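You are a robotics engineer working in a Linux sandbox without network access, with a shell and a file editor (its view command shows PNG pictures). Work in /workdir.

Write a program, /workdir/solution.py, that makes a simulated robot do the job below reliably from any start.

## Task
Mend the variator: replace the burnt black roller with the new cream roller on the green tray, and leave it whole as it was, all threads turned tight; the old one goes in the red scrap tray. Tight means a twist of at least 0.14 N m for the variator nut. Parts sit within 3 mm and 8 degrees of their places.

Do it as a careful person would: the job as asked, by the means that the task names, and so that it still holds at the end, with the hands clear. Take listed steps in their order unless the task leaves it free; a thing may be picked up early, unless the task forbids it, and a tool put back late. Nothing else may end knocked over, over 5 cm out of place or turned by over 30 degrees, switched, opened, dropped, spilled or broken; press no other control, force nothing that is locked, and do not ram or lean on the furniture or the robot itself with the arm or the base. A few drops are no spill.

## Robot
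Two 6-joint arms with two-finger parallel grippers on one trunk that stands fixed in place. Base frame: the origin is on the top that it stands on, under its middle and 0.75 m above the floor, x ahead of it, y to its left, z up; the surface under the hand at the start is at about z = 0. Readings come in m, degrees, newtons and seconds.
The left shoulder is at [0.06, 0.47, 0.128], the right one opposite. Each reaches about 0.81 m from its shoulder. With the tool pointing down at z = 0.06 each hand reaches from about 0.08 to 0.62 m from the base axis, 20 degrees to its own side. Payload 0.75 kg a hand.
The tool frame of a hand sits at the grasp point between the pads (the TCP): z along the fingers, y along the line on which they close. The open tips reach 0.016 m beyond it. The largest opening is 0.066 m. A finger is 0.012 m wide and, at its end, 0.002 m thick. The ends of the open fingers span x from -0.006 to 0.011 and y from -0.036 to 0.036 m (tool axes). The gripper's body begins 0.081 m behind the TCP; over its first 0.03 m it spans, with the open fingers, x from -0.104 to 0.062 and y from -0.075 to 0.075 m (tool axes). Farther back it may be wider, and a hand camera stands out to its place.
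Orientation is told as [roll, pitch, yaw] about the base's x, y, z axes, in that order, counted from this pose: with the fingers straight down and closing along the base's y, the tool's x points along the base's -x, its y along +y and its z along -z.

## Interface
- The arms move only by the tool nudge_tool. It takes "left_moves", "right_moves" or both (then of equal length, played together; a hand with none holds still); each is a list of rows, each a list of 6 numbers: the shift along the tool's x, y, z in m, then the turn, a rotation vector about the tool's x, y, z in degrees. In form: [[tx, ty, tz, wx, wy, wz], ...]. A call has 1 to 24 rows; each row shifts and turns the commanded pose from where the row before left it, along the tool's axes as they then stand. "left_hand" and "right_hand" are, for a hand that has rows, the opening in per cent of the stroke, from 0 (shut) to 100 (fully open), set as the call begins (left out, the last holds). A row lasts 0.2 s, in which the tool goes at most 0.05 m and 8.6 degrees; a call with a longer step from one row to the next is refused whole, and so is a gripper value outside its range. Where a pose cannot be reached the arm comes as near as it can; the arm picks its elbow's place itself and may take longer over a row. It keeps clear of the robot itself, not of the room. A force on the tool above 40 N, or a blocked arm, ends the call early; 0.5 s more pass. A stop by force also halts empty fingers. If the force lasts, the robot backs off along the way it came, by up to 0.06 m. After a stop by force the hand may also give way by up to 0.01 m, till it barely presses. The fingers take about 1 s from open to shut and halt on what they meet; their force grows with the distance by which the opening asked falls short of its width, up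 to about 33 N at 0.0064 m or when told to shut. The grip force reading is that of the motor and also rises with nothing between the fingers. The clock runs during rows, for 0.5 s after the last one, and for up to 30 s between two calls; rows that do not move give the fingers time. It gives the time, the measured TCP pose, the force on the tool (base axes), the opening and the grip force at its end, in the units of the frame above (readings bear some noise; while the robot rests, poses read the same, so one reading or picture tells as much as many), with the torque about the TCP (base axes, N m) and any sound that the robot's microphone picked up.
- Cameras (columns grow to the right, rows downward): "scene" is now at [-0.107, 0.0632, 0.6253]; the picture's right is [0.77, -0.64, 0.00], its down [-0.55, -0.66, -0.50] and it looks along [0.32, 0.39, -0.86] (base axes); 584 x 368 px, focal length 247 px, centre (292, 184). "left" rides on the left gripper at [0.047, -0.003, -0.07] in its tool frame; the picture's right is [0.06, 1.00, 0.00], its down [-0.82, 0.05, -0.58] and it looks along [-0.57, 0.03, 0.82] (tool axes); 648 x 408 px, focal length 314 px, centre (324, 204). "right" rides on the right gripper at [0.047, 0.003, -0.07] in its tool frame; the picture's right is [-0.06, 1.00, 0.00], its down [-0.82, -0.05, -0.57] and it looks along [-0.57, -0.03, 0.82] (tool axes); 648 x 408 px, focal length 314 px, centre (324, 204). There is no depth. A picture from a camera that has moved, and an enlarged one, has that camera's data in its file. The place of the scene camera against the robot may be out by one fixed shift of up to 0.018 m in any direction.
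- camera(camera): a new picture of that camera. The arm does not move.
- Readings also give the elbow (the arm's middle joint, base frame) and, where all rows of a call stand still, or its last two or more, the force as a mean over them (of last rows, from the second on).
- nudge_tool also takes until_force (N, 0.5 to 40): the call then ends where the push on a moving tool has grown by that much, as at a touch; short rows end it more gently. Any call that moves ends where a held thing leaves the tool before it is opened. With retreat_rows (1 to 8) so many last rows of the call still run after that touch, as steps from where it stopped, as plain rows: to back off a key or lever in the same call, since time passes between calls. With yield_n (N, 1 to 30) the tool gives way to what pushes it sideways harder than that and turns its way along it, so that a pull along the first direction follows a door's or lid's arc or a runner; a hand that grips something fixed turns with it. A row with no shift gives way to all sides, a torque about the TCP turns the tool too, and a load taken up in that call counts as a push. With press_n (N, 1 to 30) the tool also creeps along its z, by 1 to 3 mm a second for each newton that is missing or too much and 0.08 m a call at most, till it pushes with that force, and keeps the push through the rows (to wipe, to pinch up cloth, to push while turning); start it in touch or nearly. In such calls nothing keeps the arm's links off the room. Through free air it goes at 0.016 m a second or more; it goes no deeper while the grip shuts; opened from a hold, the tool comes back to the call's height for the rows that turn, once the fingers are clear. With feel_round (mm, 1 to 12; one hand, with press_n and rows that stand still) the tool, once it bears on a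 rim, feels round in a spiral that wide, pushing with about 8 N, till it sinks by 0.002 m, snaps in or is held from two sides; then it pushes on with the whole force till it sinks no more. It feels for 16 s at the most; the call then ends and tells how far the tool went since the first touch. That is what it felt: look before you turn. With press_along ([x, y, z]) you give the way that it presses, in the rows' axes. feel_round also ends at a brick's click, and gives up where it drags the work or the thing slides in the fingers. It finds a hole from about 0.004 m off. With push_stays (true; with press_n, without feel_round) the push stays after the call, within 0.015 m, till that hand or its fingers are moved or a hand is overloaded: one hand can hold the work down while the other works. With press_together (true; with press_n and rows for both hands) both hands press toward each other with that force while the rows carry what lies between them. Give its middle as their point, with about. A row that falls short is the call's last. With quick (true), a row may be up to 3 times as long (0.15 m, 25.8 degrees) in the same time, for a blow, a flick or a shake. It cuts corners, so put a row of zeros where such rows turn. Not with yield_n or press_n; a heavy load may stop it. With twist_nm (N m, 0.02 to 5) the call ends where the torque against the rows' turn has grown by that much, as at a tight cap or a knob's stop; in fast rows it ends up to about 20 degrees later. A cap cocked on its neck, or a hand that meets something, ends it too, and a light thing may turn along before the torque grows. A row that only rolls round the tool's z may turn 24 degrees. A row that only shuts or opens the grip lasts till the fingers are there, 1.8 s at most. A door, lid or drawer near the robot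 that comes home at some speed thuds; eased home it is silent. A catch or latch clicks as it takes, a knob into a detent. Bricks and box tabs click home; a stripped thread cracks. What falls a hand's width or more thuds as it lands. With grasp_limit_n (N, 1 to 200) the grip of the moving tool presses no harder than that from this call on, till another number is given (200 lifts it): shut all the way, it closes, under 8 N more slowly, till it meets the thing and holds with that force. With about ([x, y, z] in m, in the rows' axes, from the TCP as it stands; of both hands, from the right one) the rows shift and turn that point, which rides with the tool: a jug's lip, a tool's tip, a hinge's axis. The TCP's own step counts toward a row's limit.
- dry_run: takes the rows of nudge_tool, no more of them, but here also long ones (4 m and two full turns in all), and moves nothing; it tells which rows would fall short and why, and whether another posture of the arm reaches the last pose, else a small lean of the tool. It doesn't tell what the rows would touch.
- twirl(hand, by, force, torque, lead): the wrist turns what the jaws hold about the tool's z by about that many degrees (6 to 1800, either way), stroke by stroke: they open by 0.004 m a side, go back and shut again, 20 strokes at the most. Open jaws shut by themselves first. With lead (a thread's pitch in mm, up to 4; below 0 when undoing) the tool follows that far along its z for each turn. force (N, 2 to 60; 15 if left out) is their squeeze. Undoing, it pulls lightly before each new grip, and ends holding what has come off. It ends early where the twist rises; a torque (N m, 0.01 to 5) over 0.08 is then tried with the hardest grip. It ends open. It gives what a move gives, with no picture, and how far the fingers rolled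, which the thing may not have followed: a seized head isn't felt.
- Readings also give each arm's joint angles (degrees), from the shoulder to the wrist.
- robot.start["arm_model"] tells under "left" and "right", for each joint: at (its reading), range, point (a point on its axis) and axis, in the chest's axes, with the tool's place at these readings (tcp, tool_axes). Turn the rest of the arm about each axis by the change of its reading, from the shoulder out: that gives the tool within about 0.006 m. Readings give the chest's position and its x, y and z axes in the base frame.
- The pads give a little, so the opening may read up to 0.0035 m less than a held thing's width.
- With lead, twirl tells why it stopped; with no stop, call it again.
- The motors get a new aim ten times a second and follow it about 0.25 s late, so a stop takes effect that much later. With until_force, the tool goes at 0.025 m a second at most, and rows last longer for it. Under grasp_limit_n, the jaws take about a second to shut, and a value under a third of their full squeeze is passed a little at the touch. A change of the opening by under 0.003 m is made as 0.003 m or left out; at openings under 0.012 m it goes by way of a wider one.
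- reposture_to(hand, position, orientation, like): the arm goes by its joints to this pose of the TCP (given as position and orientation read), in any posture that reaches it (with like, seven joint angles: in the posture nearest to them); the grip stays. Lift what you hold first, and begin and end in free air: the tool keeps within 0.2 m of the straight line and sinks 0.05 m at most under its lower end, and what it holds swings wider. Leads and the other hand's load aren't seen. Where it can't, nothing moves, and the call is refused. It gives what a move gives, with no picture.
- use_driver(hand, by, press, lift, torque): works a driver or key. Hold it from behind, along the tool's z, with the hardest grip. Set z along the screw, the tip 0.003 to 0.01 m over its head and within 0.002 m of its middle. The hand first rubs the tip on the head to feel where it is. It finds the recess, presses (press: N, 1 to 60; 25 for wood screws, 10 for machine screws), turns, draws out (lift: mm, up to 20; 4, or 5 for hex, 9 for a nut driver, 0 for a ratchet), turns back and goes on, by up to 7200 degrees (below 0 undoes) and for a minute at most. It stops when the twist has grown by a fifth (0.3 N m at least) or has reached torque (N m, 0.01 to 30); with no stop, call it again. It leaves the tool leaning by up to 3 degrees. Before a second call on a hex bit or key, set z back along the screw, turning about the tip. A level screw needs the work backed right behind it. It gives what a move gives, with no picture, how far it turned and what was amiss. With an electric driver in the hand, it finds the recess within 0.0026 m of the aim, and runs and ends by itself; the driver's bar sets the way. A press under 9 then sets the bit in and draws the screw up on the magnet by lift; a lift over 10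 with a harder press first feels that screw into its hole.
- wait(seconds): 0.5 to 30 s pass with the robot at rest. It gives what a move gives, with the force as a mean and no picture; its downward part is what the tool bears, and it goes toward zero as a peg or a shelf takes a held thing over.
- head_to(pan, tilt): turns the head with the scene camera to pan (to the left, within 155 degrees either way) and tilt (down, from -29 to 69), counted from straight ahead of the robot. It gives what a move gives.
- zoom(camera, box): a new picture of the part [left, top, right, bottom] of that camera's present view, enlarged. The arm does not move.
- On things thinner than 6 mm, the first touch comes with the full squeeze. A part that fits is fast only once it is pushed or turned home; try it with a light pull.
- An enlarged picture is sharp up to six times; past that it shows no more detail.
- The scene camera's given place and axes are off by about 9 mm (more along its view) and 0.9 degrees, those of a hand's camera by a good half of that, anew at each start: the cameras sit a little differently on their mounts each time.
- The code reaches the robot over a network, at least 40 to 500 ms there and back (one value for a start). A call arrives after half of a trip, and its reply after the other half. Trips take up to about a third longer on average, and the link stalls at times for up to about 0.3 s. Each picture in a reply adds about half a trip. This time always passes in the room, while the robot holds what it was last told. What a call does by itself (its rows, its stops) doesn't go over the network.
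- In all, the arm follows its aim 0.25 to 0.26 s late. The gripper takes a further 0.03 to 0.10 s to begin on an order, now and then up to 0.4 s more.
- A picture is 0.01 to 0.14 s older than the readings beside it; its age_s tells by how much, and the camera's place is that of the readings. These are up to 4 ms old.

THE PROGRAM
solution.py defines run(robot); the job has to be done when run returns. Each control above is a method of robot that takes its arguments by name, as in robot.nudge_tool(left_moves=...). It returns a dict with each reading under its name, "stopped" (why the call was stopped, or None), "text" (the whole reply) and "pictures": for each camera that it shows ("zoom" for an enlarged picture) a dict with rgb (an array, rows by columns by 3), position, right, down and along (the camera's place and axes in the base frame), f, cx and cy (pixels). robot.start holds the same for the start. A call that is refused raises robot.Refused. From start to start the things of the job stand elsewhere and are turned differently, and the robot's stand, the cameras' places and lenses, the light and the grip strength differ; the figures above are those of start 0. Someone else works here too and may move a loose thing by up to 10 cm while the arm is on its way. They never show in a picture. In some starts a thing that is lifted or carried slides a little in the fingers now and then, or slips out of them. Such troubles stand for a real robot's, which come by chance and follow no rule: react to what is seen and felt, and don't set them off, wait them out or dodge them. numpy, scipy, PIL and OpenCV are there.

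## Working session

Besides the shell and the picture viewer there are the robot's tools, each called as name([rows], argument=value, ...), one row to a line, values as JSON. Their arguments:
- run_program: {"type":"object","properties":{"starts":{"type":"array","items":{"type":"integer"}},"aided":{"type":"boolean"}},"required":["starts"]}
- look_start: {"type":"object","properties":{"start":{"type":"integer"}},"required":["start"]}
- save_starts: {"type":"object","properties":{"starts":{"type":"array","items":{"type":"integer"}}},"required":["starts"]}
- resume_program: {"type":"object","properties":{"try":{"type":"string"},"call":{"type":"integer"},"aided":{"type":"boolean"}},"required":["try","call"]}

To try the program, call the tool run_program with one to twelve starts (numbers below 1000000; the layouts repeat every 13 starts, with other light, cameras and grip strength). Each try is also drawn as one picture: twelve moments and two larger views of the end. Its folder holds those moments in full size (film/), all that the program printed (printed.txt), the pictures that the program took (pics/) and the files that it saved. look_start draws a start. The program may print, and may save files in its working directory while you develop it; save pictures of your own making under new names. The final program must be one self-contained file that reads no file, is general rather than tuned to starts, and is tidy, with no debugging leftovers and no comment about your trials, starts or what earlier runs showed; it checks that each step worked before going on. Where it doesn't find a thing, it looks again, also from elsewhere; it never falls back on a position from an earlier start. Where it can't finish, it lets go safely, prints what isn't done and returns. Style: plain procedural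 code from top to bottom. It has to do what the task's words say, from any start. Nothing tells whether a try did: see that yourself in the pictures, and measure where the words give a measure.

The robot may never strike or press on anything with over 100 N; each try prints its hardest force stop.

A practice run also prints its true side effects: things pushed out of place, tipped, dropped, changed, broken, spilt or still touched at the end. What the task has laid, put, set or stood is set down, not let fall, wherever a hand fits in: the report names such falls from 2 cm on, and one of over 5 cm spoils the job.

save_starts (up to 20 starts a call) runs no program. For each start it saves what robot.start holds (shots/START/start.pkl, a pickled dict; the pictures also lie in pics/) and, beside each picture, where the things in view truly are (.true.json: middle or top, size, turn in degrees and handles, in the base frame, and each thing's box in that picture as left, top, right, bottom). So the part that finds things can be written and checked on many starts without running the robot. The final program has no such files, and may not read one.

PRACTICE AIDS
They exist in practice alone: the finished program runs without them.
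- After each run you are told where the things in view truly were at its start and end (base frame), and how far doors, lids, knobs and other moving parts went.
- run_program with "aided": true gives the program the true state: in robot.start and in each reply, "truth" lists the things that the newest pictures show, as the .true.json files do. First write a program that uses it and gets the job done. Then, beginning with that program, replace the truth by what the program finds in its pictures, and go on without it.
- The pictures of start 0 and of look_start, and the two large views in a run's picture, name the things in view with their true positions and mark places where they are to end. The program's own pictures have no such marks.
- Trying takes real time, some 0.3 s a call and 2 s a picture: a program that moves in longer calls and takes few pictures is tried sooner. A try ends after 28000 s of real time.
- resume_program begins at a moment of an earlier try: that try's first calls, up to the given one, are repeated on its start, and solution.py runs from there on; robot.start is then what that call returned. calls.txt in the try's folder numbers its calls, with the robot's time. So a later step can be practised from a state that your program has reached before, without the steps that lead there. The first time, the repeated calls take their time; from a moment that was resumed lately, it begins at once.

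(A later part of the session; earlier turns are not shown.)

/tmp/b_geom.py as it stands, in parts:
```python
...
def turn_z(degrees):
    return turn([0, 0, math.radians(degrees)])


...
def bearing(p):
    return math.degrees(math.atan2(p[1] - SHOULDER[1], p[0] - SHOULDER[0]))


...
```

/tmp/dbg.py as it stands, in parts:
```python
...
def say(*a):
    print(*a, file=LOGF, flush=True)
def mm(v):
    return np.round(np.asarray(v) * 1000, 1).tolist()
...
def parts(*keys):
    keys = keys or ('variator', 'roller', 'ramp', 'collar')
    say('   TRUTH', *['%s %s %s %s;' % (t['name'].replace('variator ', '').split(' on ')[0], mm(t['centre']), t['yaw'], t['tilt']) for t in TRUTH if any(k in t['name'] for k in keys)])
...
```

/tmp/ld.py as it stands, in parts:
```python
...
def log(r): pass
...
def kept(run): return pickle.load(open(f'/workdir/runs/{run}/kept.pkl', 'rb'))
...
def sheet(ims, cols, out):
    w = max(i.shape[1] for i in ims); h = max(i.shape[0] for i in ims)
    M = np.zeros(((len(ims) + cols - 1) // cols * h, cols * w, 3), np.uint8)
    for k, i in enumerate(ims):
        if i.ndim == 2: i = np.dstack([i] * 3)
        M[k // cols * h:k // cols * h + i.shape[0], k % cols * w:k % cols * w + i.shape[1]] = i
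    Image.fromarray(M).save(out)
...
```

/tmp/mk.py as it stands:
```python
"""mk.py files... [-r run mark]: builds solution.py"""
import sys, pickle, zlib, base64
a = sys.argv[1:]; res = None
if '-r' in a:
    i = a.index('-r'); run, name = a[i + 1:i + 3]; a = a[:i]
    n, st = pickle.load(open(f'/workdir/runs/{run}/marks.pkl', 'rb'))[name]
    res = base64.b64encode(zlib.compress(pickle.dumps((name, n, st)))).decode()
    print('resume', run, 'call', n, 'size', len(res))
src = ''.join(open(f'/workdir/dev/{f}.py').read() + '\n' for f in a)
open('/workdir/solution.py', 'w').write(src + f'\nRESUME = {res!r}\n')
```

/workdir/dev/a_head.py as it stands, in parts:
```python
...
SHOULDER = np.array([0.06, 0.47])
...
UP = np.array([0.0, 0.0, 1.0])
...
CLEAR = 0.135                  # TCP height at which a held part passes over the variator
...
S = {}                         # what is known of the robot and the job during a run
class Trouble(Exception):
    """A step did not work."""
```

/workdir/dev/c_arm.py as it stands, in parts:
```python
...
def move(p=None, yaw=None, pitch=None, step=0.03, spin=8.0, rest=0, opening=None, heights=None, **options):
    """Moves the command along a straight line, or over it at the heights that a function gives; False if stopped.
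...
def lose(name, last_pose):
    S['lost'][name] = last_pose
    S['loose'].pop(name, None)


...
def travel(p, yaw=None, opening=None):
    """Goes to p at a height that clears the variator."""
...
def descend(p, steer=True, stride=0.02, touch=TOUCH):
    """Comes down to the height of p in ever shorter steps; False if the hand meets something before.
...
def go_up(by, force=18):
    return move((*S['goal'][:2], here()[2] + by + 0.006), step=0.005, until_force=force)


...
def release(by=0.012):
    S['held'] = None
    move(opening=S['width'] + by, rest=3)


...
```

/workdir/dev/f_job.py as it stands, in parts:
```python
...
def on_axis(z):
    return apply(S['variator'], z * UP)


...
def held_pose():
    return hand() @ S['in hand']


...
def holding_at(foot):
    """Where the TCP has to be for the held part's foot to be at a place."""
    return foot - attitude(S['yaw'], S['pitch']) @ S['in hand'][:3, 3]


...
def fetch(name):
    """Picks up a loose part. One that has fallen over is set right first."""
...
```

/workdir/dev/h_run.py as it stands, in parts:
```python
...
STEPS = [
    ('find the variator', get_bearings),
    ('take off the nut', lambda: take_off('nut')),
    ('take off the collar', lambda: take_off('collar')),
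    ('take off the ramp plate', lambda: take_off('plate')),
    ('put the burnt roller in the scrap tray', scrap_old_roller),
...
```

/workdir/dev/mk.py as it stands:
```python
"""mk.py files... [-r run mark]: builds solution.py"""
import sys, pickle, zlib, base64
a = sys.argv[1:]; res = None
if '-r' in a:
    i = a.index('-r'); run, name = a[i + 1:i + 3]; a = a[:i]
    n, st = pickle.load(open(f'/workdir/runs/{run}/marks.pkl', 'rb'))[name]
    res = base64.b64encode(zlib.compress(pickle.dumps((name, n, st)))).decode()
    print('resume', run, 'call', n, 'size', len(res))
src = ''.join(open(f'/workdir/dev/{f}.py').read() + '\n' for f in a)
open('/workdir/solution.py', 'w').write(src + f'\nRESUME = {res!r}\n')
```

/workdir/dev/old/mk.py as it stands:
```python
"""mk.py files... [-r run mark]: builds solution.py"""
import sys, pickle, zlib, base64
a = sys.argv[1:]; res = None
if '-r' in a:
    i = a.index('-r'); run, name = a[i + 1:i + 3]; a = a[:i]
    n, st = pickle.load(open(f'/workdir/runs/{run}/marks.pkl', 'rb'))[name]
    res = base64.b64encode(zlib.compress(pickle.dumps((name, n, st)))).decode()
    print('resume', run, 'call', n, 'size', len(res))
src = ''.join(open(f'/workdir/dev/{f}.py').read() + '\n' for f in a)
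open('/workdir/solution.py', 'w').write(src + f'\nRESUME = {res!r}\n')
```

resume_program(try="060_start127", call=130, aided=true)

```text
start 127: the program ran to its end; ended at 698 s after 371 calls; force stops 0; side effects: none; picture: runs/062_start127/film.png
truly, at the start (base frame, m): variator pulley on its stand middle [0.18, 0.317, 0.045], turned -77.0 degrees; cream roller middle [0.208, 0.111, 0.014], turned -165.0 degrees; ramp plate middle [0.18, 0.317, 0.057], turned -77.0 degrees; variator nut middle [0.18, 0.317, 0.08], turned -77.0 degrees; scrap top [0.325, 0.141, 0.004], turned 177.0 degrees; clutch pressure plate middle [0.49, -0.328, 0.017], turned -80.0 degrees; cardboard scrap middle [0.53, -0.541, 0.001], turned -90.0 degrees; blue flat screwdriver middle [0.545, -0.361, 0.009], turned 93.0 degrees; worn brake shoe middle [0.475, -0.31, 0.013], turned 38.0 degrees; emery stick middle [0.394, -0.27, 0.003], turned 8.0 degrees; gear lever middle [0.629, -0.365, 0.026], turned -88.0 degrees; primary gear middle [0.666, -0.446, 0.059], turned -12.0 degrees; green wire middle [0.461, 0.581, 0.078]; starter motor middle [0.661, -0.363, 0.036], turned -117.0 degrees; clutch plate middle [0.618, -0.29, 0.039], turned -72.0 degrees; float bowl middle [0.425, -0.187, 0.018], turned -120.0 degrees
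truly, at the end (base frame, m): variator pulley on its stand middle [0.18, 0.317, 0.045], turned -77.0 degrees; cream roller middle [0.208, 0.111, 0.014], turned -165.0 degrees; ramp plate middle [0.18, 0.317, 0.057], turned -77.0 degrees; variator nut middle [0.089, 0.229, 0.007], turned 67.0 degrees; scrap top [0.325, 0.141, 0.004], turned 177.0 degrees; green tray middle [0.208, 0.111, 0.006], turned -77.0 degrees; clutch pressure plate middle [0.49, -0.328, 0.017], turned -80.0 degrees; cardboard scrap middle [0.53, -0.541, 0.001], turned -90.0 degrees; blue flat screwdriver middle [0.545, -0.361, 0.009], turned 93.0 degrees; red scrap tray middle [0.325, 0.141, 0.009], turned 177.0 degrees; worn brake shoe middle [0.475, -0.31, 0.013], turned 38.0 degrees; emery stick middle [0.394, -0.27, 0.003], turned 8.0 degrees; gear lever middle [0.629, -0.365, 0.026], turned -88.0 degrees; primary gear middle [0.666, -0.446, 0.059], turned -12.0 degrees; starter motor middle [0.661, -0.363, 0.036], turned -117.0 degrees; clutch plate middle [0.618, -0.29, 0.039], turned -72.0 degrees
truly, parts that move: choke lever turns from 0 (shut) to 45 (open) degrees: -0 at the start, -0 to -0 on the way, -0 at the end
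DONE
```

```bash
cd /workdir && dev/L 062_start127 200 | grep -v -E '^(CAND|PIC|FIT|MATCH)' | grep -n -E 'FOUND.*margin 0|^#|TROUBLE' | awk '/FOUND/{c++} c>=1' | head -60 | cut -c1-200; python dev/mk.py a_head b_geom c_arm d_shapes e_find f_job h_run dbg x14 -r 060_start126 'drop collar 3!0'
```

```text
48:FOUND nut nut on its side [193.3,486.6,-0.6] y-162 margin 0.13
50:#323 t=471.2 at [237.7,493.8,142.5] sl [0.8,-0.3,2.5] y-22.5/-0.4 l0.6 F [0.7,-0.9,0.0] Tz -0.01 w 0.0659 0.1
51:#324 t=472.8 at [193.8,486.6,134.0] sl [-0.5,-0.0,1.0] y7.1/-0.1 l0.1 F [2.9,-0.1,0.5] Tz -0.03 w 0.0359 0.1
52:#325 t=476.2 at [197.6,486.6,69.8] sl [1.5,0.7,-0.5] y7.1/0.1 l1.2 F [0.4,-0.6,1.9] Tz -0.01 w 0.0359 0.0
53:#327 t=478.6 at [199.5,487.4,49.5] sl [0.6,1.3,-0.2] y7.1/0.2 l1.2 F [-0.3,-0.6,1.1] Tz 0.0 w 0.0359 0.0
54:#328 t=480.0 at [199.3,488.8,34.8] sl [0.5,0.9,-0.3] y7.1/0.2 l1.2 F [0.6,0.0,2.0] Tz 0.02 w 0.0359 0.1
55:#329 t=481.1 at [199.2,488.7,29.2] sl [0.4,1.0,-2.1] y7.1/0.2 l1.2 F [0.4,-0.2,2.5] Tz 0.02 w 0.0359 0.2
56:#330 t=482.0 at [199.7,488.8,25.9] sl [-0.2,1.0,-3.4] y7.1/0.2 l1.2 F [0.7,-0.7,1.7] Tz 0.02 w 0.0359 0.0
57:#331 t=482.9 at [199.5,488.8,25.8] sl [-0.4,1.1,-6.3] y7.1/0.2 l1.2 F [0.4,0.3,2.1] Tz 0.01 w 0.0359 0.0
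58:#332 t=483.9 at [198.6,488.8,22.9] sl [0.5,1.1,-6.3] y7.1/0.3 l1.2 F [0.4,0.4,2.4] Tz -0.01 w 0.0359 0.1
59:#333 t=484.8 at [199.2,488.9,20.7] sl [0.1,1.0,-6.1] y7.1/0.3 l1.2 F [0.0,-0.1,2.2] Tz 0.03 w 0.0359 0.1
60:#334 t=485.7 at [199.0,488.8,20.6] sl [0.2,1.1,-6.7] y7.1/0.3 l1.2 F [-0.8,0.2,1.9] Tz 0.05 w 0.0359 0.0
61:#335 t=486.6 at [199.4,488.7,20.1] sl [-0.2,1.2,-6.8] y7.1/0.2 l1.2 F [-0.6,0.8,1.9] Tz 0.04 w 0.0359 0.1
62:#336 t=488.6 at [199.0,488.7,19.6] sl [0.2,1.2,-6.3] y7.1/0.3 l1.4 F [-0.5,-0.3,5.9] Tz -0.02 w 0.0262 32.9
63:#338 t=495.3 at [195.7,489.2,141.6] sl [3.5,0.7,-0.6] y7.1/0.5 l2.3 F [0.6,-0.6,-2.0] Tz 0.0 w 0.0262 33.0
64:#339 t=498.4 at [41.6,193.7,136.4] sl [-1.6,-3.7,-1.4] y0.0/0.5 l1.2 F [0.7,2.6,-0.9] Tz 0.0 w 0.0262 33.4
65:#340 t=500.0 at [41.4,188.4,73.4] sl [-1.4,1.6,-6.4] y0.0/0.5 l0.4 F [-0.7,-0.3,0.9] Tz 0.0 w 0.0262 33.2
66:#341 t=500.9 at [41.5,188.4,72.7] sl [-1.5,1.6,-5.7] y0.0/0.4 l0.4 F [-1.4,0.0,1.3] Tz -0.03 w 0.0262 32.7
67:#342 t=502.4 at [41.5,187.9,56.1] sl [-1.5,2.1,-5.5] y0.0/0.4 l0.4 F [0.8,-0.5,1.8] Tz 0.04 w 0.0262 32.8
68:#343 t=503.6 at [40.8,189.9,48.5] sl [-1.8,1.5,-5.9] y0.0/0.3 l0.4 F [0.3,-0.9,1.0] Tz 0.02 w 0.0262 33.2
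69:#344 t=504.5 at [40.7,190.3,44.1] sl [-2.2,1.1,-5.8] y0.0/0.3 l0.4 F [-0.3,-0.9,1.2] Tz -0.01 w 0.0262 33.4
70:#345 t=505.4 at [39.8,189.8,42.3] sl [-1.8,1.4,-6.1] y0.0/0.3 l0.4 F [0.6,-0.1,2.1] Tz -0.02 w 0.0262 33.0
71:#346 t=506.3 at [39.9,190.1,40.1] sl [-1.7,1.3,-5.9] y0.0/0.3 l0.4 F [0.1,-1.7,1.1] Tz -0.02 w 0.0262 33.5
72:#347 t=507.3 at [39.7,189.7,38.4] sl [-1.5,1.7,-5.7] y0.0/0.3 l0.4 F [0.1,-0.8,1.3] Tz -0.01 w 0.0262 33.1
73:#348 t=508.4 at [39.7,189.2,36.5] sl [-1.5,2.2,-5.3] y0.0/0.3 l0.4 F [0.1,0.9,2.0] Tz -0.01 w 0.0262 32.4
74:#349 t=509.3 at [39.6,189.5,35.3] sl [-1.4,1.9,-5.6] y0.0/0.3 l0.4 F [-0.1,-0.3,1.7] Tz -0.01 w 0.0262 32.8
75:#350 t=510.2 at [39.7,189.2,34.1] sl [-1.5,2.2,-5.9] y0.0/0.3 l0.4 F [-1.4,0.3,1.0] Tz -0.02 w 0.0262 33.4
76:#351 t=511.2 at [39.6,190.1,32.2] sl [-1.4,1.3,-5.5] y0.0/0.3 l0.4 F [0.2,0.3,2.0] Tz 0.04 w 0.0262 32.8
77:#352 t=512.1 at [39.7,189.6,31.2] sl [-1.5,1.8,-6.0] y0.0/0.3 l0.4 F [-1.4,-0.4,2.3] Tz 0.0 w 0.0262 33.4
78:#353 t=513.1 at [39.6,189.1,29.2] sl [-1.4,2.3,-5.5] y0.0/0.3 l0.3 F [0.4,-0.2,2.5] Tz -0.02 w 0.0262 32.5
79:#354 t=514.0 at [39.5,189.6,27.8] sl [-1.3,1.8,-5.6] y0.0/0.3 l0.3 F [0.8,-0.6,2.3] Tz 0.02 w 0.0262 32.7
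80:#355 t=514.9 at [39.3,190.0,26.1] sl [-1.1,1.4,-5.4] y0.0/0.3 l0.4 F [0.3,-0.9,1.5] Tz 0.01 w 0.0262 32.8
81:#356 t=515.9 at [39.1,190.2,24.6] sl [-0.9,1.2,-5.4] y0.0/0.3 l0.4 F [0.1,-0.3,1.4] Tz 0.02 w 0.0262 33.1
82:#357 t=516.8 at [39.3,190.1,23.5] sl [-1.1,1.3,-5.8] y0.0/0.3 l0.4 F [0.2,-0.5,1.6] Tz 0.01 w 0.0262 33.4
83:#358 t=517.7 at [39.3,190.0,22.2] sl [-1.1,1.4,-6.0] y0.0/0.3 l0.4 F [1.2,0.4,1.7] Tz -0.03 w 0.0262 33.1
84:#359 t=518.7 at [39.2,190.0,20.2] sl [-1.0,1.4,-5.5] y0.0/0.3 l0.4 F [-0.4,-0.2,2.6] Tz 0.04 w 0.0262 33.6
85:#360 t=519.6 at [39.4,190.1,18.7] sl [-1.2,1.3,-5.5] y0.0/0.3 l0.4 F [-0.3,-1.0,0.6] Tz 0.03 w 0.0262 33.3
86:#361 t=520.5 at [39.5,190.2,17.7] sl [-1.3,1.2,-6.0] y0.0/0.3 l0.4 F [0.8,0.7,1.9] Tz 0.02 w 0.0262 33.3
87:#362 t=521.5 at [39.5,189.7,17.3] sl [-1.3,1.7,-7.1] y0.0/0.3 l0.3 F [0.7,1.4,8.3] Tz 0.01 w 0.0262 32.6
89:#363 t=524.5 at [39.2,189.2,17.5] sl [-1.0,2.2,-7.3] y0.0/0.3 l0.2 F [-0.2,1.3,1.2] Tz -0.03 w 0.0381 0.0
90:#364 t=527.4 at [39.8,195.1,60.0] sl [-1.6,-3.7,3.5] y0.0/0.2 l1.8 F [-0.7,-0.3,-2.9] Tz -0.02 w 0.0381 0.1
91:#365 t=528.3 at [39.8,194.9,60.3] sl [-1.6,-3.5,3.2] y0.0/0.2 l1.8 F [0.1,-0.5,-2.7] Tz -0.05 w 0.0381 0.1
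92:#366 t=529.7 at [39.2,193.3,131.5] sl [-1.0,-1.9,3.5] y0.0/0.3 l1.7 F [1.0,-1.5,-2.9] Tz -0.01 w 0.0381 0.0
93:#367 t=532.2 at [38.9,192.2,133.2] sl [-0.7,-0.8,1.8] y-154.5/0.2 l1.4 F [0.3,-0.7,-0.3] Tz -0.04 w 0.0381 0.0
94:#368 t=533.7 at [36.2,189.8,176.1] sl [-2.0,0.1,3.9] y-185.3/0.4 l1.7 F [-0.3,0.2,-2.1] Tz -0.04 w 0.0659 0.2
95:#388 t=559.1 at [32.9,187.3,150.0] sl [-0.6,0.8,-5.0] y-169.1/0.1 l0.4 F [-0.7,0.6,2.0] Tz -0.01 w 0.0659 0.1
96:FOUND nut nut on its side [32.3,188.2,-4.0] y-170 margin 0.14
98:#390 t=561.2 at [33.3,186.5,81.0] sl [-1.0,1.7,-6.0] y-169.7/0.5 l0.4 F [0.2,-0.9,1.8] Tz 0.0 w 0.0381 0.0
99:#392 t=563.2 at [28.3,189.2,72.7] sl [-1.7,-1.6,-1.3] y-169.7/0.1 l10.0 F [0.8,2.8,-1.3] Tz 0.01 w 0.0381 0.0
100:#394 t=565.1 at [27.7,186.2,45.1] sl [-1.3,1.2,-6.0] y-170.9/0.4 l10.1 F [-0.6,-0.3,1.7] Tz 0.06 w 0.0381 0.0
101:#396 t=567.1 at [26.6,186.6,32.7] sl [-1.0,1.8,-5.5] y-170.9/0.4 l10.1 F [0.3,-0.8,1.2] Tz 0.04 w 0.0381 0.1
102:#397 t=568.2 at [26.8,188.3,26.6] sl [-1.3,0.8,-5.1] y-170.9/0.4 l10.1 F [-0.2,0.2,1.6] Tz 0.02 w 0.0381 0.0
103:#398 t=569.2 at [26.3,187.6,24.1] sl [-1.1,1.2,-5.3] y-170.9/0.4 l10.1 F [0.3,-0.4,1.6] Tz 0.0 w 0.0381 0.1
104:#399 t=570.1 at [26.2,187.5,22.2] sl [-0.9,1.3,-5.4] y-170.9/0.3 l10.1 F [-0.3,0.1,2.4] Tz 0.01 w 0.0381 0.1
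105:#400 t=571.0 at [26.2,187.4,21.6] sl [-0.8,1.6,-5.7] y-170.9/0.2 l10.1 F [-0.6,-0.5,2.7] Tz 0.02 w 0.0381 0.0
106:#401 t=573.0 at [26.9,187.5,21.0] sl [-1.5,1.5,-5.1] y-170.9/0.3 l10.4 F [0.4,-0.6,5.3] Tz 0.04 w 0.0243 33.0
108:#402 t=575.3 at [28.1,193.1,48.0] sl [-2.7,-4.1,3.8] y-170.9/0.2 l11.0 F [-0.4,-0.5,-2.9] Tz 0.0 w 0.0243 33.6
109:#403 t=576.5 at [27.9,189.3,51.9] sl [-2.5,-0.3,-0.1] y-170.9/-0.0 l1.4 F [-1.4,-3.6,-0.5] Tz -0.05 w 0.0243 32.8
110:#404 t=581.6 at [41.3,191.5,66.4] sl [-1.3,-1.5,0.6] y0.0/-0.2 l1.3 F [-0.1,-2.9,-1.0] Tz 0.02 w 0.0243 32.8
111:#405 t=583.7 at [42.6,191.7,69.2] sl [-2.6,-1.7,-2.2] y0.0/-0.6 l49.7 F [1.6,1.9,0.5] Tz -0.03 w 0.0243 33.0
resume 060_start126 call 777 size 191756
```

resume_program(try="060_start126", call=777, aided=true)

```text
start 126: the program ran to its end; ended at 1399 s after 88 calls; force stops 0; side effects: none; picture: runs/063_start126/film.png
truly, at the start (base frame, m): variator pulley on its stand middle [0.283, 0.322, 0.045], turned -55.0 degrees; cream roller middle [0.231, 0.112, 0.014], turned -166.0 degrees; ramp plate middle [0.283, 0.322, 0.057], turned -55.0 degrees; variator nut middle [0.283, 0.322, 0.08], turned -55.0 degrees; scrap top [0.354, 0.161, 0.004], turned -90.0 degrees; clutch pressure plate middle [0.49, -0.328, 0.017], turned -80.0 degrees; cardboard scrap middle [0.53, -0.541, 0.001], turned -90.0 degrees; blue flat screwdriver middle [0.545, -0.361, 0.009], turned 93.0 degrees; worn brake shoe middle [0.475, -0.31, 0.013], turned 38.0 degrees; emery stick middle [0.394, -0.27, 0.003], turned 8.0 degrees; gear lever middle [0.629, -0.365, 0.026], turned -88.0 degrees; primary gear middle [0.666, -0.446, 0.059], turned -12.0 degrees; starter motor middle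 [0.661, -0.363, 0.036], turned -117.0 degrees; clutch plate middle [0.618, -0.29, 0.039], turned -72.0 degrees; float bowl middle [0.425, -0.187, 0.018], turned -120.0 degrees; finned cylinder middle [0.688, -0.445, 0.022], turned 105.0 degrees
truly, at the end (base frame, m): variator pulley on its stand middle [0.283, 0.322, 0.045], turned -55.0 degrees; cream roller middle [0.231, 0.112, 0.014], turned -166.0 degrees; ramp plate middle [0.283, 0.322, 0.057], turned -54.0 degrees; spacer collar middle [0.288, 0.457, 0.005], turned 111.0 degrees; variator nut middle [0.193, 0.235, 0.007], turned 37.0 degrees; scrap top [0.355, 0.161, 0.004], turned -90.0 degrees; green wire middle [0.461, 0.581, 0.078]; clutch pressure plate middle [0.49, -0.328, 0.017], turned -80.0 degrees; cardboard scrap middle [0.53, -0.541, 0.001], turned -90.0 degrees; blue flat screwdriver middle [0.545, -0.361, 0.009], turned 93.0 degrees; worn brake shoe middle [0.475, -0.31, 0.013], turned 38.0 degrees; emery stick middle [0.394, -0.27, 0.003], turned 8.0 degrees; gear lever middle [0.629, -0.365, 0.026], turned -88.0 degrees; primary gear middle [0.666, -0.446, 0.059], turned -12.0 degrees; red scrap tray middle [0.355, 0.161, 0.009], turned -90.0 degrees; steel brake shoe middle [0.517, 0.22, 0.051], turned 45.0 degrees
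truly, parts that move: choke lever turns from 0 (shut) to 45 (open) degrees: -0 at the start, -0 to -0 on the way, -0 at the end; fuel tap lever turns from 0 (shut) to 90 (open) degrees: 0 at the start, 0 to 0 on the way, 0 at the end
Could not drop collar 3 yet: the collar slipped out of the fingers
DONE
```

```bash
cd /workdir && cat > dev/x15.py <<'E'
# puts the nut and the collar between the arm's foot and the variator on purpose (development only)
import random
def drop_step(name, k):
    tried = []
    def step():
        if tried:
            return
        rng = random.Random(int(S['variator'][0, 3] * 1e9) + k + len(name))
        fetch(name)
        b, r = bearing(on_axis(0)) + rng.uniform(-25, 25), rng.uniform(0.117, 0.135)
        p = np.array([*(SHOULDER + r * turn_z(b)[:2, 0]), 0.0])
        pitch = np.interp(r, [0.112, 0.136], [18, 0])
        travel((*p[:2], CLEAR + 0.01), b)
        move(pitch=pitch)
        tried.append(1)
        say('DROP', name, mm(p), descend(holding_at(p + 0.008 * UP)))
        M = held_pose()
        release(0.006)
        go_up(0.1)
        parts()
        lose(name, M)
        raise Trouble(f'the {name} was put away')
    return (f'drop {name} {k}', step)
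STEPS[:] = STEPS[:2] + [drop_step('nut', 0)] + STEPS[2:3] + [drop_step('collar', 0)] + STEPS[-1:]
E
python dev/mk.py a_head b_geom c_arm d_shapes e_find f_job h_run dbg z_dev x15
```

```text
(no output)
```

run_program(starts=[129,127,128,124], aided=true)

```text
start 129: the program ran to its end; ended at 472 s after 353 calls; force stops 0; side effects: none; picture: runs/064_start129/film.png
truly, at the start (base frame, m): variator pulley on its stand middle [0.208, 0.314, 0.045], turned -40.0 degrees; cream roller middle [0.219, 0.117, 0.014], turned -151.0 degrees; ramp plate middle [0.208, 0.314, 0.057], turned -40.0 degrees; variator nut middle [0.208, 0.314, 0.08], turned -40.0 degrees; scrap top [0.357, 0.148, 0.004], turned -80.0 degrees; clutch pressure plate middle [0.49, -0.328, 0.017], turned -80.0 degrees; cardboard scrap middle [0.53, -0.541, 0.001], turned -90.0 degrees; blue flat screwdriver middle [0.545, -0.361, 0.009], turned 93.0 degrees; worn brake shoe middle [0.475, -0.31, 0.013], turned 38.0 degrees; emery stick middle [0.394, -0.27, 0.003], turned 8.0 degrees; green wire middle [0.461, 0.581, 0.078]; gear lever middle [0.629, -0.365, 0.026], turned -88.0 degrees; primary gear middle [0.666, -0.446, 0.059], turned -12.0 degrees; starter motor middle [0.661, -0.363, 0.036], turned -117.0 degrees; clutch plate middle [0.618, -0.29, 0.039], turned -72.0 degrees; steel brake shoe middle [0.517, 0.22, 0.051], turned 45.0 degrees
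truly, at the end (base frame, m): variator pulley on its stand middle [0.204, 0.315, 0.045], turned -44.0 degrees; cream roller middle [0.212, 0.35, 0.04], turned 76.0 degrees; cream roller middle [0.178, 0.34, 0.04], turned 136.0 degrees; cream roller middle [0.169, 0.305, 0.04], turned -164.0 degrees; cream roller middle [0.219, 0.117, 0.014], turned -151.0 degrees; ramp plate middle [0.204, 0.315, 0.057], turned -44.0 degrees; spacer collar middle [0.204, 0.315, 0.069], turned -44.0 degrees; variator nut middle [0.132, 0.362, 0.012], turned 39.0 degrees; burnt black roller middle [0.195, 0.28, 0.04], turned -104.0 degrees; scrap top [0.357, 0.148, 0.004], turned -80.0 degrees; clutch pressure plate middle [0.49, -0.328, 0.017], turned -80.0 degrees; cardboard scrap middle [0.53, -0.541, 0.001], turned -90.0 degrees; blue flat screwdriver middle [0.545, -0.361, 0.009], turned 93.0 degrees; worn brake shoe middle [0.475, -0.31, 0.013], turned 38.0 degrees; emery stick middle [0.394, -0.27, 0.003], turned 8.0 degrees; green wire middle [0.461, 0.581, 0.078]
Could not drop nut 0 yet: the nut was put away
Could not drop nut 0 yet: the fingers do not get at the nut
Could not drop nut 0 yet: the fingers do not get at the nut
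Could not drop nut 0 yet: the fingers do not get at the nut
Could not drop nut 0 yet: the fingers do not get at the nut
Could not drop nut 0 yet: the fingers do not get at the nut
Could not drop nut 0 yet: the fingers do not get at the nut
GAVE UP

start 127: the program ran to its end; ended at 1363 s after 1030 calls; force stops 0; side effects: none; picture: runs/064_start127/film.png
truly, at the start (base frame, m): variator pulley on its stand middle [0.18, 0.317, 0.045], turned -77.0 degrees; cream roller middle [0.208, 0.111, 0.014], turned -165.0 degrees; ramp plate middle [0.18, 0.317, 0.057], turned -77.0 degrees; variator nut middle [0.18, 0.317, 0.08], turned -77.0 degrees; scrap top [0.325, 0.141, 0.004], turned 177.0 degrees; clutch pressure plate middle [0.49, -0.328, 0.017], turned -80.0 degrees; cardboard scrap middle [0.53, -0.541, 0.001], turned -90.0 degrees; blue flat screwdriver middle [0.545, -0.361, 0.009], turned 93.0 degrees; worn brake shoe middle [0.475, -0.31, 0.013], turned 38.0 degrees; emery stick middle [0.394, -0.27, 0.003], turned 8.0 degrees; gear lever middle [0.629, -0.365, 0.026], turned -88.0 degrees; primary gear middle [0.666, -0.446, 0.059], turned -12.0 degrees; green wire middle [0.461, 0.581, 0.078]; starter motor middle [0.661, -0.363, 0.036], turned -117.0 degrees; clutch plate middle [0.618, -0.29, 0.039], turned -72.0 degrees; float bowl middle [0.425, -0.187, 0.018], turned -120.0 degrees
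truly, at the end (base frame, m): variator pulley on its stand middle [0.18, 0.317, 0.045], turned -77.0 degrees; cream roller middle [0.208, 0.111, 0.014], turned -165.0 degrees; ramp plate middle [0.181, 0.317, 0.057], turned -89.0 degrees; spacer collar middle [0.105, 0.352, 0.005], turned -93.0 degrees; variator nut middle [0.1, 0.22, 0.007], turned -51.0 degrees; scrap top [0.325, 0.141, 0.004], turned 177.0 degrees; clutch pressure plate middle [0.49, -0.328, 0.017], turned -80.0 degrees; cardboard scrap middle [0.53, -0.541, 0.001], turned -90.0 degrees; blue flat screwdriver middle [0.545, -0.361, 0.009], turned 93.0 degrees; worn brake shoe middle [0.475, -0.31, 0.013], turned 38.0 degrees; emery stick middle [0.394, -0.27, 0.003], turned 8.0 degrees; gear lever middle [0.629, -0.365, 0.026], turned -88.0 degrees; primary gear middle [0.666, -0.446, 0.059], turned -12.0 degrees; green wire middle [0.461, 0.581, 0.078]; starter motor middle [0.661, -0.363, 0.036], turned -117.0 degrees; clutch plate middle [0.618, -0.29, 0.039], turned -72.0 degrees
truly, parts that move: fuel tap lever turns from 0 (shut) to 90 (open) degrees: 0 at the start, 0 to 0 on the way, 0 at the end; choke lever turns from 0 (shut) to 45 (open) degrees: -0 at the start, -0 to -0 on the way, -0 at the end
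Could not drop nut 0 yet: it found no way there; nothing moved
Could not drop collar 0 yet: the collar was put away
Could not drop collar 0 yet: the fingers do not get at the collar
Could not drop collar 0 yet: the collar is nowhere to be seen
Could not drop collar 0 yet: the fingers do not get at the collar
Could not drop collar 0 yet: the fingers do not get at the collar
Could not drop collar 0 yet: the collar is nowhere to be seen
Could not drop collar 0 yet: the collar is nowhere to be seen
GAVE UP

start 128: the program did not end by itself; ended at 2557 s after 2067 calls; force stops 0; side effects: none; picture: runs/064_start128/film.png
truly, at the start (base frame, m): variator pulley on its stand middle [0.202, 0.303, 0.045], turned -103.0 degrees; cream roller middle [0.23, 0.087, 0.014], turned -168.0 degrees; ramp plate middle [0.202, 0.303, 0.057], turned -103.0 degrees; variator nut middle [0.202, 0.303, 0.08], turned -103.0 degrees; scrap top [0.353, 0.156, 0.004], turned -97.0 degrees; clutch pressure plate middle [0.49, -0.328, 0.017], turned -80.0 degrees; cardboard scrap middle [0.53, -0.541, 0.001], turned -90.0 degrees; blue flat screwdriver middle [0.545, -0.361, 0.009], turned 93.0 degrees; worn brake shoe middle [0.475, -0.31, 0.013], turned 38.0 degrees; emery stick middle [0.394, -0.27, 0.003], turned 8.0 degrees; green wire middle [0.461, 0.581, 0.078]; gear lever middle [0.629, -0.365, 0.026], turned -88.0 degrees; primary gear middle [0.666, -0.446, 0.059], turned -12.0 degrees; steel brake shoe middle [0.517, 0.22, 0.051], turned 45.0 degrees; starter motor middle [0.661, -0.363, 0.036], turned -117.0 degrees; clutch plate middle [0.618, -0.29, 0.039], turned -72.0 degrees
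truly, at the end (base frame, m): variator pulley on its stand middle [0.202, 0.303, 0.045], turned -103.0 degrees; cream roller middle [0.229, 0.279, 0.04], turned -43.0 degrees; cream roller middle [0.237, 0.314, 0.04], turned 17.0 degrees; cream roller middle [0.23, 0.087, 0.014], turned -168.0 degrees; ramp plate middle [0.202, 0.303, 0.057], turned -103.0 degrees; spacer collar middle [0.128, 0.369, 0.005], turned -116.0 degrees; variator nut middle [0.279, 0.401, 0.007], turned -173.0 degrees; scrap top [0.353, 0.156, 0.004], turned -97.0 degrees; clutch pressure plate middle [0.49, -0.328, 0.017], turned -80.0 degrees; cardboard scrap middle [0.53, -0.541, 0.001], turned -90.0 degrees; blue flat screwdriver middle [0.545, -0.361, 0.009], turned 93.0 degrees; worn brake shoe middle [0.475, -0.31, 0.013], turned 38.0 degrees; green wire middle [0.461, 0.581, 0.078]; emery stick middle [0.394, -0.27, 0.003], turned 8.0 degrees; gear lever middle [0.629, -0.365, 0.026], turned -88.0 degrees; primary gear middle [0.666, -0.446, 0.059], turned -12.0 degrees
truly, parts that move: fuel tap lever turns from 0 (shut) to 90 (open) degrees: 0 at the start, 0 to 0 on the way, 0 at the end; choke lever turns from 0 (shut) to 45 (open) degrees: -0 at the start, -0 to -0 on the way, -0 at the end; air screw turns from 0 (shut) to 1440 (open) degrees: -0 at the start, -0 to -0 on the way, -0 at the end
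Could not drop nut 0 yet: the nut was put away
Could not drop nut 0 yet: the nut is nowhere to be seen
Could not drop collar 0 yet: the collar was put away
Could not drop collar 0 yet: the collar is nowhere to be seen
Could not drop collar 0 yet: the collar is nowhere to be seen
Could not drop collar 0 yet: the collar is nowhere to be seen
Could not drop collar 0 yet: the collar is nowhere to be seen
Could not drop collar 0 yet: the collar is nowhere to be seen
Could not drop collar 0 yet: the collar is nowhere to be seen
GAVE UP

start 124: the program ran to its end; ended at 2533 s after 2118 calls; force stops 0; side effects: none; picture: runs/064_start124/film.png
truly, at the start (base frame, m): variator pulley on its stand middle [0.3, 0.346, 0.045], turned -86.0 degrees; cream roller middle [0.225, 0.081, 0.014], turned -166.0 degrees; ramp plate middle [0.3, 0.346, 0.057], turned -86.0 degrees; variator nut middle [0.3, 0.346, 0.08], turned -86.0 degrees; scrap top [0.363, 0.151, 0.004], turned -88.0 degrees; clutch pressure plate middle [0.49, -0.328, 0.017], turned -80.0 degrees; cardboard scrap middle [0.53, -0.541, 0.001], turned -90.0 degrees; blue flat screwdriver middle [0.545, -0.361, 0.009], turned 93.0 degrees; worn brake shoe middle [0.475, -0.31, 0.013], turned 38.0 degrees; emery stick middle [0.394, -0.27, 0.003], turned 8.0 degrees; gear lever middle [0.629, -0.365, 0.026], turned -88.0 degrees; primary gear middle [0.666, -0.446, 0.059], turned -12.0 degrees; starter motor middle [0.661, -0.363, 0.036], turned -117.0 degrees; clutch plate middle [0.618, -0.29, 0.039], turned -72.0 degrees; float bowl middle [0.425, -0.187, 0.018], turned -120.0 degrees; green wire middle [0.461, 0.581, 0.078]
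truly, at the end (base frame, m): variator pulley on its stand middle [0.3, 0.346, 0.045], turned -86.0 degrees; cream roller middle [0.225, 0.081, 0.014], turned -166.0 degrees; ramp plate middle [0.3, 0.346, 0.057], turned -86.0 degrees; spacer collar middle [0.3, 0.346, 0.069], turned -86.0 degrees; variator nut middle [0.177, 0.443, 0.007], turned 20.0 degrees; scrap top [0.363, 0.151, 0.004], turned -88.0 degrees; clutch pressure plate middle [0.49, -0.328, 0.017], turned -80.0 degrees; cardboard scrap middle [0.53, -0.541, 0.001], turned -90.0 degrees; blue flat screwdriver middle [0.545, -0.361, 0.009], turned 93.0 degrees; worn brake shoe middle [0.475, -0.31, 0.013], turned 38.0 degrees; emery stick middle [0.394, -0.27, 0.003], turned 8.0 degrees; gear lever middle [0.629, -0.365, 0.026], turned -88.0 degrees; primary gear middle [0.666, -0.446, 0.059], turned -12.0 degrees; starter motor middle [0.661, -0.363, 0.036], turned -117.0 degrees; clutch plate middle [0.618, -0.29, 0.039], turned -72.0 degrees; float bowl middle [0.425, -0.187, 0.018], turned -120.0 degrees
truly, parts that move: choke lever turns from 0 (shut) to 45 (open) degrees: -0 at the start, -0 to -0 on the way, -0 at the end; idle screw turns from 0 (shut) to 1440 (open) degrees: -0 at the start, -0 to -0 on the way, -0 at the end; fuel tap lever turns from 0 (shut) to 90 (open) degrees: 0 at the start, 0 to 0 on the way, 0 at the end; air screw turns from 0 (shut) to 1440 (open) degrees: -0 at the start, -0 to -0 on the way, -0 at the end
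Could not take off the nut yet: the nut slipped out of the fingers
Could not drop nut 0 yet: the nut was put away
Could not drop nut 0 yet: the nut is nowhere to be seen
Could not drop nut 0 yet: the nut is nowhere to be seen
Could not drop nut 0 yet: the nut is nowhere to be seen
Could not drop nut 0 yet: the nut is nowhere to be seen
Could not drop nut 0 yet: the nut is nowhere to be seen
Could not drop nut 0 yet: the nut is nowhere to be seen
GAVE UP
```

```bash
cd /workdir; ls -la runs/064_start128 | head -20; tail -3 runs/064_start128/printed.txt; tail -3 runs/064_start128/calls.txt | cut -c1-200; for s in 124 128 127; do echo == $s; dev/L 064_start$s 200 | awk '/was put away/{c++} c>=1' | grep -E '^(MATCH|FOUND|TROUBLE|DROP)' | head -14; done; echo; dev/L 064_start129 300 | awk '/was put away/{c++} c>=1' | grep -v -E '^(CAND|PIC|TRUTH)' | awk '/FOUND/{c++} c>=1' | head -14
```

```text
total 995052
drwxr-xr-x   4 agent agent       4096 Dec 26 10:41 .
drwxr-xr-x 200 agent agent       4096 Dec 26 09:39 ..
-rw-r--r--   1 agent agent      40686 Jan  1  1970 calls.txt
drwxr-xr-x   2 agent agent       4096 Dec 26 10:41 film
-rw-r--r--   1 agent agent    1886911 Jan  1  1970 film.png
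-rw-r--r--   1 agent agent 1016210238 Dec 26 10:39 kept.pkl
-rw-r--r--   1 agent agent     324008 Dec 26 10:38 log.txt
-rw-r--r--   1 agent agent     244879 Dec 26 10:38 moves.pkl
drwxr-xr-x   2 agent agent     110592 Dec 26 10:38 pics
-rw-r--r--   1 agent agent        536 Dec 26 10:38 printed.txt
-rw-r--r--   1 agent agent      74184 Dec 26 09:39 solution.py
Could not drop collar 0 yet: the collar is nowhere to be seen
Could not drop collar 0 yet: the collar is nowhere to be seen
GAVE UP
2065 2554.2 s camera
2066 2554.5 s camera
2067 2557.2 s nudge_tool
== 124
TROUBLE drop nut 0 the nut was put away
MATCH nut nut [178.8,446.7,-0.5] y21 margin 0.19
FOUND nut nut [178.8,446.7,-0.5] y21 margin -0.55
MATCH nut nut on a corner [240.9,331.2,-0.2] y180 margin -0.07
MATCH nut nut on its side [241.5,341.9,7.1] y-179 margin -0.13
MATCH nut nut [178.1,447.0,1.0] y21 margin 0.27
FOUND nut nut [186.4,439.5,1.0] y37 margin -0.54
MATCH nut nut upside down [176.1,449.3,-8.8] y0 margin -0.08
MATCH nut nut on its side [172.2,475.1,-0.1] y1 margin -0.15
MATCH nut nut [177.3,448.3,-0.6] y21 margin 0.22
FOUND nut nut [187.9,443.6,-2.4] y37 margin -0.55
MATCH nut nut upside down [177.9,448.9,-12.1] y-0 margin -0.09
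MATCH nut nut upside down [296.6,367.1,55.1] y-0 margin -0.12
MATCH nut nut [178.6,444.3,0.1] y21 margin 0.30
== 128
TROUBLE drop nut 0 the nut was put away
MATCH nut nut on its side [273.0,310.1,-8.8] y28 margin -0.11
MATCH nut nut on a corner [275.2,311.5,1.7] y15 margin -0.12
MATCH nut nut [213.2,313.4,76.8] y28 margin -0.13
MATCH nut nut on a corner [236.0,346.0,-8.8] y-120 margin -0.00
FOUND nut nut on a corner [224.3,345.4,-13.7] y-105 margin -0.23
MATCH nut nut on its side [164.5,440.4,-6.5] y5 margin -0.09
MATCH nut nut on its side [265.1,451.1,-9.2] y25 margin -0.12
MATCH nut nut on its side [261.9,295.2,-4.6] y17 margin -0.04
FOUND nut nut on its side [269.6,302.8,-3.0] y-0 margin -0.28
MATCH nut nut on a corner [184.2,252.3,-7.3] y-79 margin -0.09
MATCH nut nut on its side [178.7,247.6,-3.1] y125 margin -0.12
MATCH nut nut on a corner [181.8,447.6,-5.7] y-84 margin 0.14
FOUND nut nut on a corner [175.2,447.8,-15.9] y-85 margin -0.12
== 127
TROUBLE drop collar 0 the collar was put away
MATCH collar collar [104.5,350.1,0.4] y0 margin 0.31
FOUND collar collar [104.5,350.5,0.3] y0 margin -0.55
MATCH collar collar askew [102.5,350.5,-7.9] y-12 margin 0.07
FOUND collar collar askew [106.5,354.3,-14.2] y-30 margin -0.04
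MATCH collar collar [101.8,319.2,-7.9] y0 margin -0.55
MATCH collar collar [104.1,350.6,0.7] y0 margin 0.26
FOUND collar collar [105.1,350.9,-4.8] y0 margin -0.11
MATCH collar collar aslant [104.1,350.9,-6.9] y-91 margin 0.05
FOUND collar collar aslant [104.0,349.7,-15.4] y-91 margin -0.21
MATCH collar collar askew [104.8,353.7,-9.2] y-108 margin 0.04
FOUND collar collar askew [103.7,350.9,-11.0] y-102 margin 0.17
TROUBLE drop collar 0 the fingers do not get at the collar
MATCH collar collar [104.7,350.0,0.2] y0 margin 0.33

FOUND nut nut on its side [121.1,352.9,-0.4] y-57 margin 0.31
#166 t=214.4 at [123.0,353.1,132.3] sl [-1.9,-0.2,2.7] y-62.4/0.2 l0.4 F [1.3,-2.3,0.6] Tz 0.04 w 0.0358 0.1
#167 t=217.7 at [123.8,349.2,69.0] sl [0.3,-1.9,0.5] y-62.4/-0.1 l3.1 F [0.8,-0.1,1.4] Tz -0.01 w 0.0358 0.1
FIT nut [122.9,352.4,-1.3] off [1.7,-0.6,-0.9] y-56.3 l1.2 q 0.52
#169 t=219.8 at [125.5,347.4,49.2] sl [-0.3,-1.5,0.3] y-62.4/-0.1 l3.2 F [0.2,0.2,2.6] Tz 0.0 w 0.0358 0.1
#170 t=221.4 at [126.2,345.9,39.2] sl [-1.0,0.0,10.3] y-62.4/0.6 l3.0 F [1.5,-1.9,-0.8] Tz 0.01 w 0.0358 0.0 stopped in row 4 UF
AFRESH
#171 t=222.2 at [126.0,346.0,39.1] sl [0.2,-0.1,0.1] y-61.8/-0.1 l3.1 F [0.7,-0.2,0.9] Tz -0.02 w 0.0358 0.0
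TROUBLE drop nut 0 the fingers do not get at the nut
MARK drop nut 0!1 173
#174 t=224.0 at [123.6,345.5,39.1] sl [2.6,0.4,0.1] y-61.8/-0.2 l3.2 F [-3.5,-1.3,5.7] Tz 0.03 w 0.0432 0.0
#175 t=228.8 at [124.0,348.8,135.3] sl [2.2,-2.9,5.7] y-61.8/-0.1 l4.2 F [0.8,-0.1,-2.8] Tz -0.03 w 0.0442 0.1
#176 t=229.6 at [126.0,346.8,139.4] sl [0.2,-0.9,1.6] y-61.8/0.0 l0.7 F [0.6,-1.5,0.9] Tz 0.05 w 0.0442 0.0
#177 t=231.1 at [125.7,346.7,139.0] sl [0.5,-0.8,2.0] y-121.9/0.0 l0.6 F [0.4,-2.8,1.0] Tz -0.01 w 0.0442 0.0
```

```bash
cd /workdir && python - <<'E'
exec(open('/workdir/dev/ld.py').read())
import re
ims=[]
for run in ('064_start124','064_start127'):
    L=open(f'/workdir/runs/{run}/log.txt').read().split('\n')
    i=[k for k,l in enumerate(L) if 'was put away' in l][0]
    K=kept(run)
    ps=[int(re.findall(r'PIC (\d+)',l)[0]) for l in L[i:i+400] if 'PIC' in l]
    wide=[p for p in ps if 'read' in K[p] and K[p]['f']<400][1:4]
    print(run,wide)
    ims+=[cv2.resize(K[p]['rgb'],None,fx=0.7,fy=0.7,interpolation=cv2.INTER_AREA) for p in wide]
    del K
sheet(ims,3,'/tmp/s.png')
E
```

```text
064_start124 [42, 62, 82]
064_start127 [34, 49, 67]
```

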